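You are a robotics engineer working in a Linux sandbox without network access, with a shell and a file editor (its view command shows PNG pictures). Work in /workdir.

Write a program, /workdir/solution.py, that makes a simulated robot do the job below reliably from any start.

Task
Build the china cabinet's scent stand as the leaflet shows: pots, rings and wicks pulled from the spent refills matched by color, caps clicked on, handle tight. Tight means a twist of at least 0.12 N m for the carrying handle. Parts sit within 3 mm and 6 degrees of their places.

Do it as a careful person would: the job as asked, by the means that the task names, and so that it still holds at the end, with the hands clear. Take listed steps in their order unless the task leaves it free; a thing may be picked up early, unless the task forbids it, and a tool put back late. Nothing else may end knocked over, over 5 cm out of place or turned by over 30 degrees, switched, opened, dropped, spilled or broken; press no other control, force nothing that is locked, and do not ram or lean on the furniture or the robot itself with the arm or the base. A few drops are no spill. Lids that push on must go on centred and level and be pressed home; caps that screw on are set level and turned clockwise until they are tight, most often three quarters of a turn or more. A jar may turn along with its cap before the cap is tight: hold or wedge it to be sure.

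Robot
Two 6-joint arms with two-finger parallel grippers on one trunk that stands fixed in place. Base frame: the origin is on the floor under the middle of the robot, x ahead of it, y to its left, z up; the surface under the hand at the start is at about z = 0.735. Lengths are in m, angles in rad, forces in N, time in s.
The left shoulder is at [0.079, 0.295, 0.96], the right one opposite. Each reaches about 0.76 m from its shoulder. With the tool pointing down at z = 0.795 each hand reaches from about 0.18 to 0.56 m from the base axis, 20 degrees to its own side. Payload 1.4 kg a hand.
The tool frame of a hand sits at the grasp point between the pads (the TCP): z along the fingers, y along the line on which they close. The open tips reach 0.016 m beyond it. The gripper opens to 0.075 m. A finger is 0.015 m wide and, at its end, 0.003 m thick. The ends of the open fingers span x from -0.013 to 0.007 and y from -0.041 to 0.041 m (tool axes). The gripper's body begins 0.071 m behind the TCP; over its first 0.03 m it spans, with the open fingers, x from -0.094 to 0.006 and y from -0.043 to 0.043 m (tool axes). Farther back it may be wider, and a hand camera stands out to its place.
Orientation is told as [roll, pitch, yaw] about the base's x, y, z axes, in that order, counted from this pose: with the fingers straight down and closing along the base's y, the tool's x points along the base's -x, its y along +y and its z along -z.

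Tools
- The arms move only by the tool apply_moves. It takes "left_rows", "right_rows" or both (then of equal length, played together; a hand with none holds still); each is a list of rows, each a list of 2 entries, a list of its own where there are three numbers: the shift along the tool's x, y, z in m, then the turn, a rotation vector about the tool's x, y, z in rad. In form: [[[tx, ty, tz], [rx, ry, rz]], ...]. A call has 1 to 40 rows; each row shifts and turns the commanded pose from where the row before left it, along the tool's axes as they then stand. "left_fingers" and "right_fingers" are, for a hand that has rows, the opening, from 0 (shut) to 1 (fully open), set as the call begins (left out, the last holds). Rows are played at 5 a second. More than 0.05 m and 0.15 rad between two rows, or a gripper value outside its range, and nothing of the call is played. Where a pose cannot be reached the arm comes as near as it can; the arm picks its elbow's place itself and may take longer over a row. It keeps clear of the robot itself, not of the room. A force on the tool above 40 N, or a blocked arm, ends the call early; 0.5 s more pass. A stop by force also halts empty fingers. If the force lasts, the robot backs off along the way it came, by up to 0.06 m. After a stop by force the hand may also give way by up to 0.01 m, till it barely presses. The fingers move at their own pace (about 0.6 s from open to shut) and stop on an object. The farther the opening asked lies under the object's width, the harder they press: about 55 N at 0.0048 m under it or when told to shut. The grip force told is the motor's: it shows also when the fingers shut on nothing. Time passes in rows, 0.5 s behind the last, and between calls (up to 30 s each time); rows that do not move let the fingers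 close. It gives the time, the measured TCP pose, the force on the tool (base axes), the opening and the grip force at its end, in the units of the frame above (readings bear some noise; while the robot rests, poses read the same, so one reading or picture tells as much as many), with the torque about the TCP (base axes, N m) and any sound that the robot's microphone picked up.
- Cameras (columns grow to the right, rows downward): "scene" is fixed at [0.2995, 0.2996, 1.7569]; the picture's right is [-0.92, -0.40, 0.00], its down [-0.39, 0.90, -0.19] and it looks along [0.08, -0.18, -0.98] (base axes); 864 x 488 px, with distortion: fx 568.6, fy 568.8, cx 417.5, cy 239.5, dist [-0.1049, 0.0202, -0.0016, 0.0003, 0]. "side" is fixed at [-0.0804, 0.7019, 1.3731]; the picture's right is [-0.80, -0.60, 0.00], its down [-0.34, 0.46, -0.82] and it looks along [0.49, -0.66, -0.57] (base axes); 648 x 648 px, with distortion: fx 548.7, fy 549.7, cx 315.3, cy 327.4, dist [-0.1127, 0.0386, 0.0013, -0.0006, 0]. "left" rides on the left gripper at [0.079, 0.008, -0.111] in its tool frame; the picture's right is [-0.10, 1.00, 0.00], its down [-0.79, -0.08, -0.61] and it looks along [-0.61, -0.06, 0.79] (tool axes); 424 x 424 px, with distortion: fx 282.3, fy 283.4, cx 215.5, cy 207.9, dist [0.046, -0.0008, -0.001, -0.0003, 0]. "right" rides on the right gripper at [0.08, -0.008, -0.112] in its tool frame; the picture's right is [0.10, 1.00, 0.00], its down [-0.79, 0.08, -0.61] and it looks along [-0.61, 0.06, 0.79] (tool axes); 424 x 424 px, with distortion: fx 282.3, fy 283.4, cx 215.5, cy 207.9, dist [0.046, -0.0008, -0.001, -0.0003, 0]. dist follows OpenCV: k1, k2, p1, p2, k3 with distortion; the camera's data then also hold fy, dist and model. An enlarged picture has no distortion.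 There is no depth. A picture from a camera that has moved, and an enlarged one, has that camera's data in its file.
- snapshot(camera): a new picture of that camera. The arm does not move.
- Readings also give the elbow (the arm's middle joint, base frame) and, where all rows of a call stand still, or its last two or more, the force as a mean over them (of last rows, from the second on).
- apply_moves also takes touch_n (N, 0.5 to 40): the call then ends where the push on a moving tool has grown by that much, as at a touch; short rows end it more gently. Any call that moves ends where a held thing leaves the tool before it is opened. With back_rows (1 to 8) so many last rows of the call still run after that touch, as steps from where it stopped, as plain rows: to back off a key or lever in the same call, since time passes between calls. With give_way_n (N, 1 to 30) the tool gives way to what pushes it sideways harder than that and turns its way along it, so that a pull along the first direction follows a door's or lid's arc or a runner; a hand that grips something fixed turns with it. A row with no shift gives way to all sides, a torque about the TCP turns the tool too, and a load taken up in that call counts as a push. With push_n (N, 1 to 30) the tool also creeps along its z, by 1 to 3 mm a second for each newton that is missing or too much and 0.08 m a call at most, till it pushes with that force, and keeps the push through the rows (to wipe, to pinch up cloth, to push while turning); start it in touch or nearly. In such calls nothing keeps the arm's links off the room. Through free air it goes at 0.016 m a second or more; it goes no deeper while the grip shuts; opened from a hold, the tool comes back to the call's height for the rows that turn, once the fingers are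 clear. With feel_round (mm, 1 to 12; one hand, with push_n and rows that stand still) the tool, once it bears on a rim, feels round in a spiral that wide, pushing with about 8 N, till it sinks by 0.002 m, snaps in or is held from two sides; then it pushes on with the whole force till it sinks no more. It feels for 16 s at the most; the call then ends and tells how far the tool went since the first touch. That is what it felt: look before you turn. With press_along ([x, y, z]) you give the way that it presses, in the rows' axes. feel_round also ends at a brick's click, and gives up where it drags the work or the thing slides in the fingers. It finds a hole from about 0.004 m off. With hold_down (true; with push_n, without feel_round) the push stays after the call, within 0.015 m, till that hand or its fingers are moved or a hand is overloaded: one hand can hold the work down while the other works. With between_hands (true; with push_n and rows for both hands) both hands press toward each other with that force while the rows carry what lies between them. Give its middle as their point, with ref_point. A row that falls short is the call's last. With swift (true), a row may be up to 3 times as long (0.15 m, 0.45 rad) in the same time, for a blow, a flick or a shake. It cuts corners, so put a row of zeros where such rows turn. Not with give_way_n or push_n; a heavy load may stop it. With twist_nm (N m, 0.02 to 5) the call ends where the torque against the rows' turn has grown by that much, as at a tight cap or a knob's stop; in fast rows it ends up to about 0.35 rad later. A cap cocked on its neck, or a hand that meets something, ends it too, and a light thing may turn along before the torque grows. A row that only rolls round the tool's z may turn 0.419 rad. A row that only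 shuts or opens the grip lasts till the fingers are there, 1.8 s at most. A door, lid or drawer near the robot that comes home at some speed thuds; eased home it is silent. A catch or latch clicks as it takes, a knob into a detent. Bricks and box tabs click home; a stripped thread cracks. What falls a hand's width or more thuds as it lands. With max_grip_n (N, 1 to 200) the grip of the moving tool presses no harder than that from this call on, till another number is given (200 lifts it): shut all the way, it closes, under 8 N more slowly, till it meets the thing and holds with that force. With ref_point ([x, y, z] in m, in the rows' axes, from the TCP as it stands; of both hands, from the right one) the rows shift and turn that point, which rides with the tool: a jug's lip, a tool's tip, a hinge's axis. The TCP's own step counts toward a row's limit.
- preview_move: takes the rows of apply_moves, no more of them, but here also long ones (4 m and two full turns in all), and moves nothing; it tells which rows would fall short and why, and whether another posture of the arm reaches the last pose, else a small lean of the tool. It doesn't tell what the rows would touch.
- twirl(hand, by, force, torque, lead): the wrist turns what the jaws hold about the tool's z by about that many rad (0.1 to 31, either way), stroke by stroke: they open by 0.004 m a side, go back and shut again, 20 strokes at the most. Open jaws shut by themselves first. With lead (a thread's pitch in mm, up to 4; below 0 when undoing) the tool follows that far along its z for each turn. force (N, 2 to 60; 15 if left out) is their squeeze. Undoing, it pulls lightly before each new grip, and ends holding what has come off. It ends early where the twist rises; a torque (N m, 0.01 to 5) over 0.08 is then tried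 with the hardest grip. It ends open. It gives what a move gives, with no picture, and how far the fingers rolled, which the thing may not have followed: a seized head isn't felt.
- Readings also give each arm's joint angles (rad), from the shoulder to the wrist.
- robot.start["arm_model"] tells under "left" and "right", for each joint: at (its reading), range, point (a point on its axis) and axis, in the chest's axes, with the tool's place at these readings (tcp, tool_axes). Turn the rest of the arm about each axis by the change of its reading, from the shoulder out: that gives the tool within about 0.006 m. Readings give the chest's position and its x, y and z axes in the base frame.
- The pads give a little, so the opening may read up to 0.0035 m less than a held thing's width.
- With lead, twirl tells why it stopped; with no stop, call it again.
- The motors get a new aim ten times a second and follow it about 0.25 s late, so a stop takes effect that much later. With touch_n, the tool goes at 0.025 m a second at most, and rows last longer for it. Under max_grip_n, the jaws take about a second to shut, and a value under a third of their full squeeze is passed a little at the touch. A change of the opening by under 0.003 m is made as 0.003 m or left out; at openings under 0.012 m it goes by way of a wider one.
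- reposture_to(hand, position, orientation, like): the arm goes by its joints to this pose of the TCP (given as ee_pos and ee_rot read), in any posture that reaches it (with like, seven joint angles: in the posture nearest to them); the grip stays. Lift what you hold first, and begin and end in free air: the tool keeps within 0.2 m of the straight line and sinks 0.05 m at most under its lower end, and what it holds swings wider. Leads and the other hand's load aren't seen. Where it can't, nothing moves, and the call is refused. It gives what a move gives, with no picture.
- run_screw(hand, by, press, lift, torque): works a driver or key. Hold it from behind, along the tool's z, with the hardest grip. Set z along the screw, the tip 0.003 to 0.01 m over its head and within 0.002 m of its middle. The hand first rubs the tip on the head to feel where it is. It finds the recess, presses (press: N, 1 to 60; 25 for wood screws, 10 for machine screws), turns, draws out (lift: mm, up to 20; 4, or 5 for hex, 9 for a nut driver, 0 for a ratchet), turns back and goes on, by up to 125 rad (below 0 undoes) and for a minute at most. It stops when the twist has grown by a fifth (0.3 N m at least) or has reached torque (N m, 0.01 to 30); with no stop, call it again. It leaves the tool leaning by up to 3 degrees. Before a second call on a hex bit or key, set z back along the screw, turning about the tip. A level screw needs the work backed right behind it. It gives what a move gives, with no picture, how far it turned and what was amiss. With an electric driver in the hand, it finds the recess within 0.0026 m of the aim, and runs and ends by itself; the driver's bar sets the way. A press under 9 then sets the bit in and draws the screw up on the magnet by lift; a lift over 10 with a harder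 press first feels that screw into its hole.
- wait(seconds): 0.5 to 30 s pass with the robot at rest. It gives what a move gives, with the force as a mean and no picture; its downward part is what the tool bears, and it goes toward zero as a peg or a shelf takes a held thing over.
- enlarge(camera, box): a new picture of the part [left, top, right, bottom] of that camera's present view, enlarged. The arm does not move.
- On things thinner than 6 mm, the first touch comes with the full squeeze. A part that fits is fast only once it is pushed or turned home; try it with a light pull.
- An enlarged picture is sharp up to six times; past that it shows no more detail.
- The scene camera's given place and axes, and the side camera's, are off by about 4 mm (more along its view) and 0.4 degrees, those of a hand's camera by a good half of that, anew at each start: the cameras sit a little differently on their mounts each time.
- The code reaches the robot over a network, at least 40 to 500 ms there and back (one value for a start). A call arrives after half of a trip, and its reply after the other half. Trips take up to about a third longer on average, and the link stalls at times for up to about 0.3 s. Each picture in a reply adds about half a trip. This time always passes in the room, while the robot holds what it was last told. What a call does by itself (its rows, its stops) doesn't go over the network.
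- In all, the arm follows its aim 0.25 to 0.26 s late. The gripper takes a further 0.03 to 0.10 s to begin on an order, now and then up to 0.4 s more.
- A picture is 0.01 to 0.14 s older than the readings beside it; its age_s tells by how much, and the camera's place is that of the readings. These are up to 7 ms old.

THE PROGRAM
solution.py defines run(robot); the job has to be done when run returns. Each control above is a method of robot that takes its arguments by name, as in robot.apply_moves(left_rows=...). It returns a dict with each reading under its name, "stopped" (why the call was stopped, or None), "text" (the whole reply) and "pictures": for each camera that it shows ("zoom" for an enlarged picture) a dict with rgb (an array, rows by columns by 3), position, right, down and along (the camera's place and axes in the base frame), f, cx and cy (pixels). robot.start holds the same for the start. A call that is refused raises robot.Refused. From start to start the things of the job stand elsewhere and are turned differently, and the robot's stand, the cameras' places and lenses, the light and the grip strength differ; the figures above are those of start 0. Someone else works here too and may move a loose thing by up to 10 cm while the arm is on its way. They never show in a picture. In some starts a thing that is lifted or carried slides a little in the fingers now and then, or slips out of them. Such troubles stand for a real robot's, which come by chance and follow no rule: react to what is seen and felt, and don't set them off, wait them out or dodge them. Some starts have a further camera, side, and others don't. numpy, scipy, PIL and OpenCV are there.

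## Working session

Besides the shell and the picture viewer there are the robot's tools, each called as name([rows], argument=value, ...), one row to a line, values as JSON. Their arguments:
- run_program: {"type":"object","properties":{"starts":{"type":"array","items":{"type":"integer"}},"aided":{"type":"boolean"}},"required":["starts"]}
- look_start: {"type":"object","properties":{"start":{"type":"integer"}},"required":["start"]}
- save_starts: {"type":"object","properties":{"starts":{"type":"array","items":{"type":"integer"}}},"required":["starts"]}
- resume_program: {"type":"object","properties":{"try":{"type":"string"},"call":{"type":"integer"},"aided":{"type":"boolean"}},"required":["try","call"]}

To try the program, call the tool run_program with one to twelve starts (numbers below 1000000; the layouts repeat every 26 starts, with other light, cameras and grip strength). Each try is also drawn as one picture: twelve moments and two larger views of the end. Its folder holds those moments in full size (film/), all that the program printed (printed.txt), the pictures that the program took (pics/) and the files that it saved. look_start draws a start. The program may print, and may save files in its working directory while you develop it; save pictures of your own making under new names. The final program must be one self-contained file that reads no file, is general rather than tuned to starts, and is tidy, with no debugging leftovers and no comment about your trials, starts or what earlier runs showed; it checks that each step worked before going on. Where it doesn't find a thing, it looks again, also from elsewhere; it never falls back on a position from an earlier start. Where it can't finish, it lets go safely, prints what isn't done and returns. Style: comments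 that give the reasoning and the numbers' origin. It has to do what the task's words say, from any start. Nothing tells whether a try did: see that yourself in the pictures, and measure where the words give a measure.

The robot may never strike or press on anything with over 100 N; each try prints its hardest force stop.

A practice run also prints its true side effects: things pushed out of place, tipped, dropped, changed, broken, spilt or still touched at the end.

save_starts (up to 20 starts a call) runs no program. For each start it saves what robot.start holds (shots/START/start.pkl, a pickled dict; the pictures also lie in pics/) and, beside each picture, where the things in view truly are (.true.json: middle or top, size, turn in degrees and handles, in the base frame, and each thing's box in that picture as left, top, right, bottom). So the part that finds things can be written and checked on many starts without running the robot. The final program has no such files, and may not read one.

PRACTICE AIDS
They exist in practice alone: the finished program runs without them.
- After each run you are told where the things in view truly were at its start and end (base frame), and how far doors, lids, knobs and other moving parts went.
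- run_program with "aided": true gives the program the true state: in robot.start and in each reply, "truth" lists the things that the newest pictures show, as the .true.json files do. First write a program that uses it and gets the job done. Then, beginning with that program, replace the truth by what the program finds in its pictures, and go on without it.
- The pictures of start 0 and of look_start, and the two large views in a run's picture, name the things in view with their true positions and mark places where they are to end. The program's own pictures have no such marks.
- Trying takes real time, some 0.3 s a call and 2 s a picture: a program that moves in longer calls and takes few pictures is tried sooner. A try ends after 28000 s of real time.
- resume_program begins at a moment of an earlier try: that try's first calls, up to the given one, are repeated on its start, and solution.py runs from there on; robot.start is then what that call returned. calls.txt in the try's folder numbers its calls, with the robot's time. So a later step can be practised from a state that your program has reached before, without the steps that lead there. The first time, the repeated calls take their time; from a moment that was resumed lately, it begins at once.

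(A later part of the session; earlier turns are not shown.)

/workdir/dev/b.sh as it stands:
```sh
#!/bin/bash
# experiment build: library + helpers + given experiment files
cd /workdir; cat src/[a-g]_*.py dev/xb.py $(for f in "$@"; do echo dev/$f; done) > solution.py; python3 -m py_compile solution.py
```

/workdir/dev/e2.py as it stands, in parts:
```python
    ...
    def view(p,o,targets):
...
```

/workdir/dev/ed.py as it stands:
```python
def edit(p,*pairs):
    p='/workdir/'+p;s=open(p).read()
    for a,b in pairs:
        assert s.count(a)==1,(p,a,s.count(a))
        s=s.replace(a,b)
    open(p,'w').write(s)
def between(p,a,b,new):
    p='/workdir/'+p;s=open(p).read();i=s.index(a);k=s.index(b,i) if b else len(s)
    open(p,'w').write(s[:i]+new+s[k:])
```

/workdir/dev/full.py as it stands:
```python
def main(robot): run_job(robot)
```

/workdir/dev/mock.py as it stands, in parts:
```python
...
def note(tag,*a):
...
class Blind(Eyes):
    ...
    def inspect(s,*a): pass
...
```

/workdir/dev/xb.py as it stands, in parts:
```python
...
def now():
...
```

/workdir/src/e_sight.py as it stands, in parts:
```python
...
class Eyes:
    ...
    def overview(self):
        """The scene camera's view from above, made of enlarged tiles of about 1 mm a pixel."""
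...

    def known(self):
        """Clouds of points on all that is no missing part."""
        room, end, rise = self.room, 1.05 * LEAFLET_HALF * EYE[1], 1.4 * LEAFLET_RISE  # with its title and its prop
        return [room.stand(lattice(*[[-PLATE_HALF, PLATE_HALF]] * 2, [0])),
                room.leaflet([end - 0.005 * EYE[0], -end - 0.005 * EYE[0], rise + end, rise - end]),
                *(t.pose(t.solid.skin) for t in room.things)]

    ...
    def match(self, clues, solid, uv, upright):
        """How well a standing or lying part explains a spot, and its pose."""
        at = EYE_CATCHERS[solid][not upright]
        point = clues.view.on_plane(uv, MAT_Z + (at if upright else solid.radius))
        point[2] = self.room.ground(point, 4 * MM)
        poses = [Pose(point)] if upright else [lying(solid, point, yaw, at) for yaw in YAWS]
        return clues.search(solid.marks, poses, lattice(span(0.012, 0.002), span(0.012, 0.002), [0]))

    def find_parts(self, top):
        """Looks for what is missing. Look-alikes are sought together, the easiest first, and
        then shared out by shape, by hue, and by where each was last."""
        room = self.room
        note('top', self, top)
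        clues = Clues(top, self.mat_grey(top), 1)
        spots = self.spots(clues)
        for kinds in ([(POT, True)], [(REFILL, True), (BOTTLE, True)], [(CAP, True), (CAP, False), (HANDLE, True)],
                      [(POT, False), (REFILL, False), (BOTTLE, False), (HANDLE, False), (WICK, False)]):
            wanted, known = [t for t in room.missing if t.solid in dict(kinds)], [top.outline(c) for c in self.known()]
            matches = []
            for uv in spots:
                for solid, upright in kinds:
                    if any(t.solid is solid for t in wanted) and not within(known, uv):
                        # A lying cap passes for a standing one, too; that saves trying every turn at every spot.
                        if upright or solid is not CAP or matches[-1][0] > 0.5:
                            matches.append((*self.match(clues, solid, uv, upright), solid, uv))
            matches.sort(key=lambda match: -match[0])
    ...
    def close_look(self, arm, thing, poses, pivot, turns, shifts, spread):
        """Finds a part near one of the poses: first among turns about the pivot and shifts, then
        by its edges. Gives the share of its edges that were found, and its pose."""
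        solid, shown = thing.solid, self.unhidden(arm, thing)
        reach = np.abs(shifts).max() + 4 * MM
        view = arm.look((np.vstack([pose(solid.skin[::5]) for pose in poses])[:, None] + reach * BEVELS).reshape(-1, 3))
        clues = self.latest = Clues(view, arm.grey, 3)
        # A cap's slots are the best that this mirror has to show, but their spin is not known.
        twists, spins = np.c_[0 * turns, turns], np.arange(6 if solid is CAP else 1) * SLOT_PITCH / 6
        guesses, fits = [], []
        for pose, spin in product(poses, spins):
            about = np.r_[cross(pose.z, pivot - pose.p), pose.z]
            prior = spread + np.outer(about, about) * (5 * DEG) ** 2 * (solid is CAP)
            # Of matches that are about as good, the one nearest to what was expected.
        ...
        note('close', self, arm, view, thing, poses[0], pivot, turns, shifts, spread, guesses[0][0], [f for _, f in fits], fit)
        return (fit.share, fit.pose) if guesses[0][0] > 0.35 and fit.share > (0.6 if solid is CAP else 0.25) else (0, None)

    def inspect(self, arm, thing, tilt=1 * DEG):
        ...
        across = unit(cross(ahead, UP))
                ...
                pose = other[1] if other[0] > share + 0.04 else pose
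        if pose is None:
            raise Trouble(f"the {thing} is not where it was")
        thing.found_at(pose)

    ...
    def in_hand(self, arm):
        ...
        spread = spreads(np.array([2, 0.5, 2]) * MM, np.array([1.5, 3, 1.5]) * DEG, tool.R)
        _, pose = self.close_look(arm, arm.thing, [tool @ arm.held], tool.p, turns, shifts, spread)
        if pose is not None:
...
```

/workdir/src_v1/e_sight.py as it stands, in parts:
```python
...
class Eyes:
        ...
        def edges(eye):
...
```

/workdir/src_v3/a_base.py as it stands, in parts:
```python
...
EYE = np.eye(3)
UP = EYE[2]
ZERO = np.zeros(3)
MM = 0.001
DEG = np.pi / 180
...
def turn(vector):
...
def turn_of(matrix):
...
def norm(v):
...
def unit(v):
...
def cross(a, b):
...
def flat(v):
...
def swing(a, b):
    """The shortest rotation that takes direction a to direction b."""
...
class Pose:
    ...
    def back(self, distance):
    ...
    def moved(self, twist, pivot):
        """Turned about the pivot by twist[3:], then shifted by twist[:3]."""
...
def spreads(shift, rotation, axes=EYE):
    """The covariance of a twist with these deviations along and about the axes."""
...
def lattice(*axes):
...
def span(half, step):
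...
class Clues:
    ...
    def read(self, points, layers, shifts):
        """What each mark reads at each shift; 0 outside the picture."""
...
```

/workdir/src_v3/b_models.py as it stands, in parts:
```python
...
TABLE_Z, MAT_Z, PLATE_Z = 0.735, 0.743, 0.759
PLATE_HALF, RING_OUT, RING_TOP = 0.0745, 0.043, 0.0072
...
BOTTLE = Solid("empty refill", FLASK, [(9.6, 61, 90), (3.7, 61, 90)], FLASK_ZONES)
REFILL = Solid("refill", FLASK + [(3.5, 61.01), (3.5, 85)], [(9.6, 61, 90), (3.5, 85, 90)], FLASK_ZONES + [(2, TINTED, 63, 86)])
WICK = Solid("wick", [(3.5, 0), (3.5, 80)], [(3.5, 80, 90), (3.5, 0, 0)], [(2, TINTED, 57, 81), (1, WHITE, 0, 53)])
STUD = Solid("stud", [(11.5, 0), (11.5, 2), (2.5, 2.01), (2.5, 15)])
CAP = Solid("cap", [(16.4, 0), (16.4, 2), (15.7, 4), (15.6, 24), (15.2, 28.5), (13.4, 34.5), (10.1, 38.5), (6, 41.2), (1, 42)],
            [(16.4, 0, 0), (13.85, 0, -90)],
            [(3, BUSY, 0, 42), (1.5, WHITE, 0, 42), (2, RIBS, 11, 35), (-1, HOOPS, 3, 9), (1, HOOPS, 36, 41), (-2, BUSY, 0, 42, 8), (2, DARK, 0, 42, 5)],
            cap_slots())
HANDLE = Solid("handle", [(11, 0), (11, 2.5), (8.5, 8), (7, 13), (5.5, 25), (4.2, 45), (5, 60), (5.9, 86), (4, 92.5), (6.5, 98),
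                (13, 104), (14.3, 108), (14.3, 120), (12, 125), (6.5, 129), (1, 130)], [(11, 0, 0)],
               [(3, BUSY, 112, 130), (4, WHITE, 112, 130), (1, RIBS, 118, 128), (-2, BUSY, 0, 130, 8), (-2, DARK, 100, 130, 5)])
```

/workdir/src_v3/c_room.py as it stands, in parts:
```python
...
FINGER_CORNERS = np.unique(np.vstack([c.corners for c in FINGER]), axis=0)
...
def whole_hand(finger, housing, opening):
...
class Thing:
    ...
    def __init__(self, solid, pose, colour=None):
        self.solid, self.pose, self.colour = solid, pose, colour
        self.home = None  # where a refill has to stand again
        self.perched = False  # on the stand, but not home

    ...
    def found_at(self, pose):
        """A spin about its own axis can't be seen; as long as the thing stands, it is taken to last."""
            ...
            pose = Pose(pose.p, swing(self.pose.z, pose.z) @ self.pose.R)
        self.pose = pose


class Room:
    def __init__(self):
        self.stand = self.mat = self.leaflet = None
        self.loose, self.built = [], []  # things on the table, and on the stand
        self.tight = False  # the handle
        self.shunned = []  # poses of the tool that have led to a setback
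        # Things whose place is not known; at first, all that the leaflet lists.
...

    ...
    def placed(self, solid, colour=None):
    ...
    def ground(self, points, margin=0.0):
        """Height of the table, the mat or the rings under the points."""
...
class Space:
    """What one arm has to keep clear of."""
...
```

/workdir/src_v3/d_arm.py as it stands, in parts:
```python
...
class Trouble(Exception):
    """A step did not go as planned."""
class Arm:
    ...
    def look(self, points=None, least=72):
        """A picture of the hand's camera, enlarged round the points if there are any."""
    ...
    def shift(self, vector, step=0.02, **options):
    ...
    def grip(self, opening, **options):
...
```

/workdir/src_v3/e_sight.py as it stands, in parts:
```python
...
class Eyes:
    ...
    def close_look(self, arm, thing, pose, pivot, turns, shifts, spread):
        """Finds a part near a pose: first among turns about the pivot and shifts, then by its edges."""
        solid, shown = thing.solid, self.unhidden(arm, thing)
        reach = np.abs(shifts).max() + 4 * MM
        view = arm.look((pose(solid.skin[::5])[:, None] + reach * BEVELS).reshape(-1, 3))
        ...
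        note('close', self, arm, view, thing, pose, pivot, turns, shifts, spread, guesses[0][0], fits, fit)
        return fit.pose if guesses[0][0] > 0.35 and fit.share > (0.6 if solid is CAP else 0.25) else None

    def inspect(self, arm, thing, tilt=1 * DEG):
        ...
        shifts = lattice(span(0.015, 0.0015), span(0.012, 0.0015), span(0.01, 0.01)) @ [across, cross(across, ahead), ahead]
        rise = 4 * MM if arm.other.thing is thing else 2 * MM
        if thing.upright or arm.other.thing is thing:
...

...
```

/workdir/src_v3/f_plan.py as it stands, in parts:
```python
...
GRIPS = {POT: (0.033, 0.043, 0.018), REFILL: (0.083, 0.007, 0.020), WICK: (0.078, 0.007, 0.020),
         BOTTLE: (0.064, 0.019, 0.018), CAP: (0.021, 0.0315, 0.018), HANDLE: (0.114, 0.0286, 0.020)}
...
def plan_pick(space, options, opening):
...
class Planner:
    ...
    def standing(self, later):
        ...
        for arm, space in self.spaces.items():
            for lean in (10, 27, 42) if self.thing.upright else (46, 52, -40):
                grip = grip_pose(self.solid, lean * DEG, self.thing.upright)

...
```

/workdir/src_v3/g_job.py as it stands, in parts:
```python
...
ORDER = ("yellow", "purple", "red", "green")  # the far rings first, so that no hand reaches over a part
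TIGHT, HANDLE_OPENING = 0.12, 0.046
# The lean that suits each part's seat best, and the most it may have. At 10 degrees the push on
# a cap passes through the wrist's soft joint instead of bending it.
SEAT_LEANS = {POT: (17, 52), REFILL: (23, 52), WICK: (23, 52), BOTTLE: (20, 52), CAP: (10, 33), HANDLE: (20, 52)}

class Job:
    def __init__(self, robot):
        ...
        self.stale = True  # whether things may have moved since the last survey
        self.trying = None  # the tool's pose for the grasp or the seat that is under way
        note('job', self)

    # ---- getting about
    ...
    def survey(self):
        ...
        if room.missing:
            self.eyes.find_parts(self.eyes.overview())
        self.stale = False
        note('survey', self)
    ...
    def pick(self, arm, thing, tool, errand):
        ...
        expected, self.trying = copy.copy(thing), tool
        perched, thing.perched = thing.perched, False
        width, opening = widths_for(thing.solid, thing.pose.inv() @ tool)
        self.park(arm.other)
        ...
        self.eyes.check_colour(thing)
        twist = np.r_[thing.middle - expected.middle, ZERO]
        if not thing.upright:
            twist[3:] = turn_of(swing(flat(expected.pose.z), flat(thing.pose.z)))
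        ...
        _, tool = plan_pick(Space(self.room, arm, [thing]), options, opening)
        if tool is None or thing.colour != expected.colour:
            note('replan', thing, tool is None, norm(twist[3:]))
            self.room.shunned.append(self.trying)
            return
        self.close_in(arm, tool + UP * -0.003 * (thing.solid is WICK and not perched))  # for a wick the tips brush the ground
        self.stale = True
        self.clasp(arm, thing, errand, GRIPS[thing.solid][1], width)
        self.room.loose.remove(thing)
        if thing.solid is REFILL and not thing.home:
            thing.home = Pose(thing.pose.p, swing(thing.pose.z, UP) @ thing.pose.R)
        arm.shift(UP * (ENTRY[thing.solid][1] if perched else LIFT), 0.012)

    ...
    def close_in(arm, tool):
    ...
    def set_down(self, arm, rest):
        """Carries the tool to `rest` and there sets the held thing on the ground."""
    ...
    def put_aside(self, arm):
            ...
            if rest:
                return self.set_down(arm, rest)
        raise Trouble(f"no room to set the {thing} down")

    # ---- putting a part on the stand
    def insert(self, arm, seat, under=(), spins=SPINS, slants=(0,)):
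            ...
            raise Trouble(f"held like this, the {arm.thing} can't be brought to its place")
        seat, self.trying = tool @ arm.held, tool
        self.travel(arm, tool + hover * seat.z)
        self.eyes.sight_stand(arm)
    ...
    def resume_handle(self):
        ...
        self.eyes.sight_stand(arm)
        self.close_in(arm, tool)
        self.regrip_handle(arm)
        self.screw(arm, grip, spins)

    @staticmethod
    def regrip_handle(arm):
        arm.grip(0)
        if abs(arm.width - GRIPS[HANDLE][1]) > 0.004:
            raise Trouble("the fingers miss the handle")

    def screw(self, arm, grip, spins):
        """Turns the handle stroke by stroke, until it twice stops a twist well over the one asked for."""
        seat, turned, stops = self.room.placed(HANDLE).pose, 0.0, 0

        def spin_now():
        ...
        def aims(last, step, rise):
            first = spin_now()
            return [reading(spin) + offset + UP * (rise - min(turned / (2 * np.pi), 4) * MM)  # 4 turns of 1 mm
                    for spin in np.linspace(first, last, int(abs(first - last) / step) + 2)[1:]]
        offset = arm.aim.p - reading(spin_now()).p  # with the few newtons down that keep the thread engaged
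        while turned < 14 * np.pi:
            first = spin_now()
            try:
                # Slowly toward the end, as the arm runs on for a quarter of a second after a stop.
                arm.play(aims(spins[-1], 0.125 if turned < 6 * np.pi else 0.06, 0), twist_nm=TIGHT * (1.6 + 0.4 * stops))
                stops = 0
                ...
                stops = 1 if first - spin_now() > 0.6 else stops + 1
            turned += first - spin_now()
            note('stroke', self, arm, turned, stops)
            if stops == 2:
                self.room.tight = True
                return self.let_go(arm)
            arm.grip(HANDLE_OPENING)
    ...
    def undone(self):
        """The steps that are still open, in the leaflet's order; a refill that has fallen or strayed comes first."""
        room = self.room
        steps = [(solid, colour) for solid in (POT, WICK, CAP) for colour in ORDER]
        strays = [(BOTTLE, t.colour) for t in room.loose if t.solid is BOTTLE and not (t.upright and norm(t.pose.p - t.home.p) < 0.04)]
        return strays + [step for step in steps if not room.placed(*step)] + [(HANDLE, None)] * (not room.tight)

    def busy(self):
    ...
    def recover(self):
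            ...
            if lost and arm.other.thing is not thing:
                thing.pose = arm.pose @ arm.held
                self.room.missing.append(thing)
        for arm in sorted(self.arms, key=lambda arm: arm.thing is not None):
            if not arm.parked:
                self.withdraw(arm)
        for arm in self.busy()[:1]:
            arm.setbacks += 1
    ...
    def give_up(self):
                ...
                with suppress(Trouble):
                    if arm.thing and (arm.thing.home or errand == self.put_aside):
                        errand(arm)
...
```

```bash
cd /workdir; cp src_v3/e_sight.py src/e_sight.py; cat > /tmp/p1.py <<'EOF'
exec(open('/workdir/dev/ed.py').read())
edit('src/e_sight.py',
('''then by its edges."""
        solid, shown''','''then by its edges.
        Gives the share of its edges that were found, and its pose."""
        solid, shown'''),
("        return fit.pose if guesses[0][0] > 0.35 and fit.share > (0.6 if solid is CAP else 0.25) else None","        return (fit.share, fit.pose) if guesses[0][0] > 0.35 and fit.share > (0.6 if solid is CAP else 0.25) else (0, None)"),
("        pose = self.close_look(arm, arm.thing,","        _, pose = self.close_look(arm, arm.thing,"))
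between('src/e_sight.py','        rise = 4 * MM if arm.other','        if pose is None:\n            raise Trouble(f"the {thing} is not where','''        look, handed = partial(self.close_look, arm, thing, thing.pose, thing.middle), arm.other.thing is thing
        if thing.upright or handed:
            _, pose = look(lattice(*[span(tilt, 6 * DEG)] * 2, [0]), shifts, spreads(np.array([6, 6, 4 if handed else 2]) * MM, tilt))
        else:
            share, pose = look(span(24 * DEG, 8 * DEG)[:, None] * UP, shifts, spreads(np.array([6, 6, 2]) * MM, np.array([3, 3, 12]) * DEG))
            if share < 0.68:  # it may be propped on the mat's edge, or have tipped on to its neck
                turns = lattice(np.array([-18, -9, 9, 18]) * DEG, span(24 * DEG, 12 * DEG)) @ [unit(cross(UP, thing.pose.z)), UP]
                propped = look(turns, shifts, spreads(np.array([8, 8, 4]) * MM, 12 * DEG))
                pose = propped[1] if propped[0] > share + 0.03 else pose
''')
EOF
python3 /tmp/p1.py; export OMP_NUM_THREADS=1; (python3 dev/rc.py 027_start100 cap 408 421 434 447 460 473; cp pics/m1.png pics/m2.png) & sleep 1; python3 dev/rc.py 027_start83 refill 231 249 268 288; cp pics/m1.png pics/m3.png; wait
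```

```text
231   ok 0.9s sc 0.84 sh 0.76/76 other 0.70 old 0.57 mv [ 1.7 -6.9 -3.9] e-t [-1.2 -5.  -2.2] tilt 110.6/109 yaw -45>-57/178.0
249   ok 1.2s sc 0.71 sh 0.50/113 other 0.49 old 0.47 mv [-1.2  0.1 -1. ] e-t [-4.   2.   0.7] tilt 108.4/109 yaw -45>-47/178.0
268   ok 1.1s sc 0.69 sh 0.55/123 other 0.46 old 0.40 mv [-6.2  3.2  4.4] e-t [-10.5   5.6   6.1] tilt 98.3/109 yaw 165>164/27.0
288   ok 1.2s sc 0.63 sh 0.45/95 other 0.40 old 0.60 mv [0. 3. 2.] e-t [-2.   4.6  2.7] tilt 82.5/90 yaw 165>165/-111.0
408   ok 9.4s sc 0.74 sh 0.60/134 other 0.56 old 0.54 mv [-8.5 -1.2  4. ] e-t [-10.8   6.3   0.4] tilt 81.8/78 yaw -150>-153/-38.0
421   ok 8.7s sc 0.74 sh 0.61/154 other 0.58 old 0.55 mv [-8.4 -3.8  3.8] e-t [-10.8   3.7   0.2] tilt 73.8/78 yaw -150>-160/-38.0
434   ok 9.4s sc 0.75 sh 0.77/193 other 0.68 old 0.53 mv [-10.4  -3.1   4.5] e-t [-11.7   5.4   0.9] tilt 77.7/78 yaw -150>-159/-38.0
447   ok 9.3s sc 0.73 sh 0.68/190 other 0.49 old 0.50 mv [-11.   -4.7   4.9] e-t [-13.4   2.8   1.3] tilt 78.4/78 yaw -150>-160/-38.0
460   ok 9.2s sc 0.75 sh 0.80/214 other 0.61 old 0.55 mv [-11.6  -2.2   3.7] e-t [-12.9   5.3   0.1] tilt 77.5/78 yaw -150>-159/-38.0
473   ok 9.6s sc 0.78 sh 0.81/212 other 0.64 old 0.48 mv [-10.5  -2.6   5. ] e-t [-12.9   4.9   1.4] tilt 77.5/78 yaw -150>-159/-38.0
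```

```bash
cd /workdir; cat > /tmp/p2.py <<'EOF'
exec(open('/workdir/dev/ed.py').read())
edit('src/c_room.py',
("        self.home = None  # where a refill has to stand again\n","        self.home, self.away = None, False  # where a refill has to stand again, and whether it was taken from there\n"),
("        self.pose = pose\n\n\nclass Room","        self.pose = pose\n        if self.upright and not self.away:\n            self.home = Pose(pose.p, swing(pose.z, UP) @ pose.R)\n\n\nclass Room"),
("        self.tight = False  # the handle\n","        self.turns, self.tight = 0.0, False  # of the handle\n"))
edit('src/e_sight.py',
('''    def known(self):
        """Clouds of points on all that is no missing part."""''','''    def known(self, plate):
        """Clouds of points on all that is no missing part; of the stand, the plate or only the stud."""'''),
("        return [room.stand(lattice(*[[-PLATE_HALF, PLATE_HALF]] * 2, [0])),","        return [room.stand(lattice(*[[-PLATE_HALF, PLATE_HALF]] * 2, [0]) if plate else STUD.skin),"),
("        point[2] = self.room.ground(point, 4 * MM)\n","        point[2] = min(self.room.ground(point, 4 * MM), PLATE_Z + RING_TOP * (not upright))\n"),
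("    def find_parts(self, top):","    def find_parts(self, top, on_stand=False):"),
("for c in self.known()]","for c in self.known(not on_stand)]"))
edit('src/f_plan.py',("for lean in (10, 27, 42) if self.thing.upright","for lean in (10, 27, 42, 52) if self.thing.upright"))
edit('src/g_job.py',
("# a cap passes through the wrist's soft joint instead of bending it.\n","# a cap passes through the wrist's soft joint instead of bending it. Beyond 33 the handle's\n# foot is out of the hand camera's view.\n"),
("HANDLE: (20, 52)}","HANDLE: (20, 33)}"),
("            self.eyes.find_parts(self.eyes.overview())\n","            self.eyes.find_parts(self.eyes.overview(), on_stand=any(t.pose for t in room.missing))\n"),
("        self.trying = None  # the tool's pose for the grasp or the seat that is under way\n",
 "        self.trying = None  # the tool's pose for the grasp or the seat that is under way\n        self.seat = None  # where the part goes that is being put on the stand\n"),
("        if thing.solid is REFILL and not thing.home:\n            thing.home = Pose(thing.pose.p, swing(thing.pose.z, UP) @ thing.pose.R)\n","        thing.away = True\n"),
("        seat, self.trying = tool @ arm.held, tool\n","        self.seat, self.trying, seat = seat, tool, tool @ arm.held\n"),
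("        self.set_down(arm, rest)\n\n    # ---- the handle","        refill = arm.thing\n        self.set_down(arm, rest)\n        refill.away = False\n\n    # ---- the handle"),
("""        self.close_in(arm, tool)
        self.regrip_handle(arm)
        self.screw(arm, grip, spins)
""","""        self.close_in(arm, tool)
        arm.grip(0)
        if arm.width < 0.002:  # it has fallen off
            handle, self.room.turns = self.room.placed(HANDLE), 0.0
            self.room.built.remove(handle)
            self.room.missing.append(handle)
        self.regrip_handle(arm)
        self.screw(arm, grip, spins)
"""),
("seat, turned, stops = self.room.placed(HANDLE).pose, 0.0, 0","room, seat, stops = self.room, self.room.placed(HANDLE).pose, 0"),
("min(turned / (2 * np.pi), 4) * MM)  # 4 turns of 1 mm","min(room.turns, THREAD) * MM)"),
("        while turned < 14 * np.pi:\n","        last_turn = room.turns + 7\n        while room.turns < last_turn:\n"),
("0.125 if turned < 6 * np.pi else 0.06","0.125 if room.turns < THREAD - 1 else 0.06"),
("""            turned += first - spin_now()
            note('stroke', self, arm, turned, stops)
            if stops == 2:
                self.room.tight = True
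""","""            room.turns += (first - spin_now()) / (2 * np.pi)
            note('stroke', self, arm, room.turns * 2 * np.pi, stops)
            if stops == 2 and room.turns < THREAD - 1:
                raise Trouble("the handle jams")
            if stops == 2:
                room.tight = True
"""),
("TIGHT, HANDLE_OPENING = 0.12, 0.046\n","TIGHT, HANDLE_OPENING = 0.12, 0.046\nTHREAD = 4  # turns of 1 mm each, as the stud shows them\n"),
("""in the leaflet's order; a refill that has fallen or strayed comes first.""","""in the leaflet's order, and last the bottles that have fallen or strayed."""),
("""        strays = [(BOTTLE, t.colour) for t in room.loose if t.solid is BOTTLE and not (t.upright and norm(t.pose.p - t.home.p) < 0.04)]
        return strays + [step for step in steps if not room.placed(*step)] + [(HANDLE, None)] * (not room.tight)
""","""        strays = [(BOTTLE, t.colour) for t in room.loose + room.missing if t.solid is BOTTLE and (t.away or not t.upright)]
        return [step for step in steps if not room.placed(*step)] + [(HANDLE, None)] * (not room.tight) + strays
"""),
("""                thing.pose = arm.pose @ arm.held
                self.room.missing.append(thing)
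""","""                thing.pose = arm.pose @ arm.held
                thing.perched = thing.solid is not HANDLE and self.seat and norm(flat(thing.pose.p - self.seat.p)) < 0.006
                if thing.perched:  # it has fallen straight on to its seat, if it is anywhere on the stand
                    thing.pose = self.seat
                (self.room.loose if thing.perched else self.room.missing).append(thing)
"""),
("                    if arm.thing and (arm.thing.home or errand == self.put_aside):","                    if arm.thing and (arm.thing.solid in (REFILL, BOTTLE) or errand == self.put_aside):"))
between('src/g_job.py',"        twist = np.r_[thing.middle - expected.middle, ZERO]\n","        if tool is None or thing.colour",'''        was, now = (pose(UP * GRIPS[thing.solid][0]) for pose in (expected.pose, thing.pose))
        turns = [EYE] if thing.upright else [swing(expected.pose.z * k, thing.pose.z * k) for k in (1, np.array([1, 1, 0]))]
        options = []
        for (cost, R), spin, less in product(enumerate(turns), span(8 * DEG, 4 * DEG), (0, 0.003)):
            option = tool.moved(np.r_[now - was, turn_of(turn(UP * spin) @ R)], was).back(less)
            tips = option(whole_hand(FINGER_CORNERS, [ZERO], opening))
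            rise = max((self.room.ground(tips, 0.005) + 0.0025 - tips[:, 2]).max(), 0)
            options.append((0.3 * cost + 10 * abs(spin) + 500 * less + 100 * rise, option + UP * rise))
        _, tool = plan_pick(Space(self.room, arm, [thing]), options, opening)
''')
edit('src/g_job.py',("note('replan', thing, tool is None, norm(twist[3:]))","note('replan', thing, tool is None)"),
("        self.close_in(arm, tool + UP * -0.003 * (thing.solid is WICK and not perched))  # for a wick the tips brush the ground\n",
"        self.close_in(arm, tool)\n        if thing.solid is WICK and not thing.upright:  # it is so thin that the tips have to bear on the ground\n            arm.shift(UP * -0.010, 0.004)\n"),
("        perched, thing.perched = thing.perched, False\n","        perched, thing.perched = thing.perched, False\n"))
EOF
python3 /tmp/p2.py; cat dev/mock.py | head -120
```

```text
"""Offline job for checking plans: the surveyed layout, perfect tracking, no physics."""
import os,sys,glob,pickle,time
sys.path.insert(0,'/workdir/dev')
exec(''.join(open(f).read() for f in sorted(glob.glob('/workdir/src/[a-g]_*.py'))))
np.set_printoptions(precision=3,suppress=True,linewidth=200)
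SOLIDS=dict(POT=POT,BOTTLE=BOTTLE,REFILL=REFILL,WICK=WICK,CAP=CAP,HANDLE=HANDLE,STUD=STUD)
FIX=pickle.load(open('/workdir/dev/fix.pkl','rb'));PARTS=pickle.load(open('/workdir/dev/parts.pkl','rb'))
EV=[]
def lean_of(arm): return round(np.arccos(np.clip(-arm.pose.z[2],-1,1))/DEG)
def note(tag,*a):
    if tag=='clasp': EV.append(f"{a[1].name[0]}:{a[2].solid.name[:3]}{lean_of(a[1])}")
    if tag=='replan': EV.append('?')
    if tag=='down': EV.append('v' if a[2].upright else '_')
    if tag=='press': arm=a[1];EV.append(f"P{lean_of(arm)}/{0.2/np.abs(jacobian(arm.base,arm.q)[2]/STIFFNESS).max():.0f}N")
    if tag=='stroke' and not a[3] and a[2]<4: EV.append(f"s{a[2]/DEG:.0f}")
class Mock:
    class Refused(Exception): pass
    def __init__(s,n): s.start=pickle.load(open(f'/workdir/shots/{n}/start.pkl','rb'));s.r={k:v for k,v in s.start.items() if k!='pictures'};s.t=0;s.calls=0;s.turned=0;s.want=0
    def apply_moves(s,**k):
        s.r.update(stopped=None,text='heard: snap' if 'snapnow' in s.__dict__ and s.__dict__.pop('snapnow') else '');s.calls+=1
        for arm in s.job.arms:
            n=arm.name;sign=-arm.side
            if n+'_fingers' in k: s.r[n+'_width']=k[n+'_fingers']*.075 or s.want
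            if n+'_rows' not in k: continue
            P=arm.aim;s.t+=.7+.2*len(k[n+'_rows'])
            for p,r in k[n+'_rows']:
                assert norm(p)<=.05 and norm(r)<=.15,(p,r)
                N=P@Pose(p,turn(r));q=inverse(arm.base,N)
                if q is None or (q<Q_LOW-.1).any() or (q>Q_HIGH+.09).any(): s.r['text']='out of reach';break
                P=N
                if 'twist_nm' in k:
                    s.turned+=norm(r)
                    if s.turned>8*np.pi: s.r['stopped']='torque';break
            q=inverse(arm.base,P);s.r[n+'_ee_pos']=P.p;s.r[n+'_ee_rot']=Rotation.from_matrix(P.R@FINGERS_DOWN).as_euler('xyz')
            s.r[n+'_joint angles']=[sign*q[0],q[1],0,q[2],q[3],sign*q[4]+np.pi/2,sign*q[5]]
        return dict(s.r)
class Blind(Eyes):
    def sight_stand(s,arm): pass
    def inspect(s,*a): pass
    def check_colour(s,*a): pass
    def in_hand(s,arm): return True
RNG=np.random.default_rng(int(os.environ.get('SEED',0)))
class MJob(Job):
    def press(s,arm): s.robot.snapnow=1;return Job.press(s,arm)
    def survey(s):
        for a in s.arms: s.park(a)
        for t in s.room.loose:
            if getattr(t,'moved',0):
                t.moved=0;d=np.r_[RNG.normal(size=2)*3e-3,0]
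                if t.upright: t.pose=Pose(flat(t.pose.p)+d+UP*MAT_Z)
                else: t.pose=lying(t.solid,flat(t.middle)+d+UP*MAT_Z,np.arctan2(t.pose.z[1],t.pose.z[0])+RNG.normal()*7*DEG,t.solid.height/2)
        s.stale=False
    def clasp(s,arm,thing,errand,least,most):
        thing.moved=1
        s.robot.want=least if most<least+.012 and RNG.random()<.7 else most;Job.clasp(s,arm,thing,errand,least,most)
def job_for(s):
    m=Mock(s);job=m.job=MJob(m);r=job.room;r.stand,r.mat,r.leaflet=[Pose(*p) for p in FIX[s][1]];r.missing=[];job.eyes.__class__=Blind
    for a in job.arms: a.errors[:]=0;a.grey=1;a.follow(np.linspace(a.q,a.rest,30))
    r.loose=[Thing(SOLIDS[k],Pose(p,R),c) for k,c,p,R in PARTS[s]];return job
def build(job,wicks=True):
    r=job.room
    for c in HUES:
        pot=[t for t in r.loose if t.solid is POT and t.colour==c][0];r.loose.remove(pot);pot.pose=r.ring(c);r.built.append(pot)
        if wicks: r.built.append(Thing(WICK,r.ring(c)+UP*0.008,c));b=[t for t in r.loose if t.solid is REFILL and t.colour==c][0];b.solid=BOTTLE;b.home=b.pose
if __name__=='__main__':
    for s in map(int,sys.argv[2:]):
        job=job_for(s);EV.clear();t0=time.time()
        if sys.argv[1]=='caps': build(job)
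        try:
            for i in range(90):
                if not job.advance(): break
            else: EV.append('LOOP')
        except Trouble as e: EV.append('TROUBLE '+str(e))
        print(s,f'sim {job.robot.t:.0f} calls {job.robot.calls} cpu {time.time()-t0:.0f}',' '.join(EV),flush=True)
```

```bash
cd /workdir; python3 - <<'EOF'
exec(open('/workdir/dev/ed.py').read())
edit('dev/mock.py',("    def inspect(s,*a): pass\n","    def inspect(s,arm,thing,*a): thing.found_at(thing.pose)\n"))
EOF
export OMP_NUM_THREADS=1; (timeout 570 python3 dev/mock.py caps 0 1 2 3 4 5 6 7 8 9 10 11 12 > /tmp/a.txt 2>&1 & timeout 570 python3 dev/mock.py caps 13 14 15 16 17 18 19 20 21 22 23 24 25 > /tmp/b.txt 2>&1; wait); cat /tmp/a.txt /tmp/b.txt
```

```text
0 sim 446 calls 203 cpu 16 l:cap38 v l:cap10 P6/40N r:cap10 _ l:cap50 v l:cap10 P6/37N l:cap10 _ l:cap50 v l:cap10 P7/51N l:cap24 _ r:cap50 v l:cap10 P7/45N l:han20 s186
1 sim 494 calls 214 cpu 18 l:cap10 _ r:cap50 v l:cap10 P6/39N l:cap10 _ r:cap50 v l:cap10 P6/35N r:cap24 _ r:cap38 v l:cap10 P7/48N r:cap38 _ r:cap50 v l:cap10 P6/42N l:han27 s180
2 sim 450 calls 202 cpu 12 l:cap10 _ l:cap38 v l:cap20 P14/34N l:cap32 _ l:cap50 v r:cap20 P14/38N r:cap50 v r:cap10 P6/39N r:cap32 _ r:cap50 v r:cap10 P7/45N r:han27 s180
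3 sim 472 calls 215 cpu 25 l:cap10 _ l:cap38 v l:cap10 P6/38N r:cap24 _ r:cap38 v r:cap20 P14/35N l:cap24 _ l:cap38 v l:cap10 P7/46N r:cap24 _ l:cap50 v l:cap10 P6/40N l:han27 s180
4 sim 399 calls 183 cpu 11 l:cap10 P6/35N r:cap10 _ r:cap38 v r:cap10 P6/36N r:cap50 v r:cap10 P6/37N l:cap38 _ l:cap38 v l:cap10 P6/36N r:han33 s156
5 sim 425 calls 192 cpu 17 l:cap38 v l:cap10 P6/37N r:cap24 _ l:cap50 v l:cap20 P14/34N l:cap50 v l:cap10 P7/44N r:cap47 _ l:cap50 v l:cap10 P6/39N l:han33 s168
6 sim 403 calls 179 cpu 17 l:cap10 P6/39N r:cap24 _ l:cap50 v l:cap10 P6/36N l:cap50 v l:cap10 P7/48N r:cap43 _ l:cap50 v l:cap10 P7/42N l:han27 s180
7 sim 471 calls 215 cpu 14 l:cap10 _ l:cap38 v l:cap10 P6/40N r:cap50 _ l:cap50 v l:cap10 P6/37N l:cap32 _ l:cap50 v l:cap10 P7/50N l:cap47 _ l:cap38 v l:cap10 P7/45N l:han27 s180
8 sim 481 calls 215 cpu 32 r:cap38 _ r:cap44 v l:cap27 P20/39N r:cap24 _ l:cap50 v l:cap20 P14/34N l:cap24 _ r:cap50 v r:cap20 P14/34N l:cap24 _ l:cap38 v l:cap10 P6/39N l:han27 s174
9 sim 217 calls 113 cpu 8 l:cap32 _ l:cap50 v l:cap20 P14/34N r:cap50 v l:cap27 P19/32N l:cap47 _ l:cap50 v l:cap10 P6/40N TROUBLE the cap is out of reach
10 sim 478 calls 216 cpu 16 r:cap24 _ r:cap38 v l:cap10 P6/39N l:cap32 _ l:cap44 v l:cap10 P6/36N l:cap32 _ l:cap50 v l:cap10 P7/49N l:cap47 _ l:cap38 v l:cap10 P7/44N l:han27 s180
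11 sim 422 calls 191 cpu 16 l:cap50 v l:cap10 P6/40N l:cap50 v l:cap10 P6/36N r:cap32 _ l:cap50 v l:cap10 P7/49N l:cap47 _ l:cap38 v l:cap10 P7/43N l:han27 s186
12 sim 419 calls 192 cpu 11 l:cap10 _ l:cap38 v l:cap10 P6/39N r:cap50 v r:cap10 P6/39N l:cap50 v l:cap10 P7/47N r:cap32 _ r:cap38 v r:cap10 P7/47N l:han27 s180
13 sim 467 calls 220 cpu 10 l:cap33 P24/32N l:cap24 _ l:cap38 v l:cap33 P23/30N r:cap24 _ l:cap50 v l:cap10 P6/36N r:cap32 _ l:cap50 v l:cap20 P14/34N l:han52 v l:han27 s108
14 sim 450 calls 203 cpu 13 l:cap10 _ l:cap38 v l:cap10 P6/40N l:cap24 _ r:cap50 v l:cap10 P6/36N r:cap50 v l:cap10 P7/49N r:cap32 _ l:cap50 v l:cap10 P7/43N l:han27 s180
15 sim 479 calls 219 cpu 13 r:cap50 v l:cap27 P19/35N l:cap43 _ l:cap50 v l:cap27 P19/32N l:cap43 _ l:cap50 v l:cap10 P6/41N r:cap38 _ r:cap38 v r:cap10 P6/35N l:han42 v l:han20 s156
16 sim 459 calls 210 cpu 17 l:cap10 _ l:cap50 v l:cap10 P6/41N l:cap24 _ l:cap50 v l:cap10 P6/38N l:cap32 _ r:cap50 v l:cap10 P7/52N r:cap47 _ l:cap50 v l:cap10 P7/47N l:han20 s192
17 sim 428 calls 191 cpu 12 l:cap50 v l:cap10 P6/39N r:cap50 v l:cap10 P6/36N r:cap10 _ r:cap50 v l:cap10 P7/48N l:cap10 _ r:cap50 v l:cap10 P7/43N l:han27 s180
18 sim 449 calls 206 cpu 18 l:cap10 _ l:cap38 v l:cap10 P6/35N r:cap50 v r:cap10 P6/36N l:cap47 _ l:cap50 v l:cap10 P6/42N l:cap47 _ l:cap44 v l:cap10 P6/36N r:han33 s156
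19 sim 461 calls 208 cpu 12 l:cap10 _ l:cap50 v l:cap10 P6/35N r:cap47 _ l:cap50 v l:cap20 P14/33N r:cap50 v l:cap10 P7/43N l:cap47 _ l:cap44 v l:cap10 P6/38N l:han33 s156
20 sim 469 calls 219 cpu 14 l:cap24 _ l:cap44 v l:cap20 P14/35N l:cap24 _ l:cap50 v l:cap27 P19/32N r:cap32 _ r:cap50 v r:cap20 P13/32N r:cap50 v r:cap10 P6/36N l:han42 v l:han20 s156
21 sim 427 calls 190 cpu 12 l:cap10 _ l:cap38 v l:cap10 P6/39N l:cap50 v l:cap10 P6/36N l:cap50 v l:cap10 P7/49N l:cap32 _ r:cap50 v l:cap10 P7/43N l:han27 s180
22 sim 324 calls 143 cpu 6 l:cap10 P6/39N l:cap10 P6/35N r:cap50 v l:cap10 P7/48N r:cap50 v l:cap10 P6/42N l:han27 s180
23 sim 453 calls 203 cpu 16 l:cap32 _ r:cap50 v l:cap10 P6/39N l:cap24 _ l:cap50 v l:cap10 P6/36N l:cap38 v l:cap10 P7/48N r:cap38 _ r:cap50 v l:cap10 P7/43N l:han27 s186
24 sim 437 calls 192 cpu 11 l:cap38 v l:cap10 P6/37N r:cap50 v l:cap20 P14/35N r:cap50 _ l:cap50 v l:cap10 P7/45N l:cap47 _ r:cap50 v l:cap10 P6/41N l:han33 s168
25 sim 499 calls 232 cpu 15 l:cap10 _ l:cap50 v l:cap20 P14/34N r:cap24 _ r:cap38 v r:cap27 P19/31N l:cap32 _ l:cap44 v l:cap10 P6/40N r:cap38 _ l:cap50 v l:cap10 P6/35N l:han42 v l:han20 s144
```

```bash
cd /workdir; cat >> dev/xb.py <<'EOF'
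import builtins
def print(*a,**k):
    with open('notes.txt','a') as f: builtins.print(*a,file=f)
    if str(a[0]).startswith(('Setback','The scent','Not done','SCEN')): builtins.print(now() if JOB else '',*a)
EOF
dev/b.sh full.py
```

```text
(no output)
```

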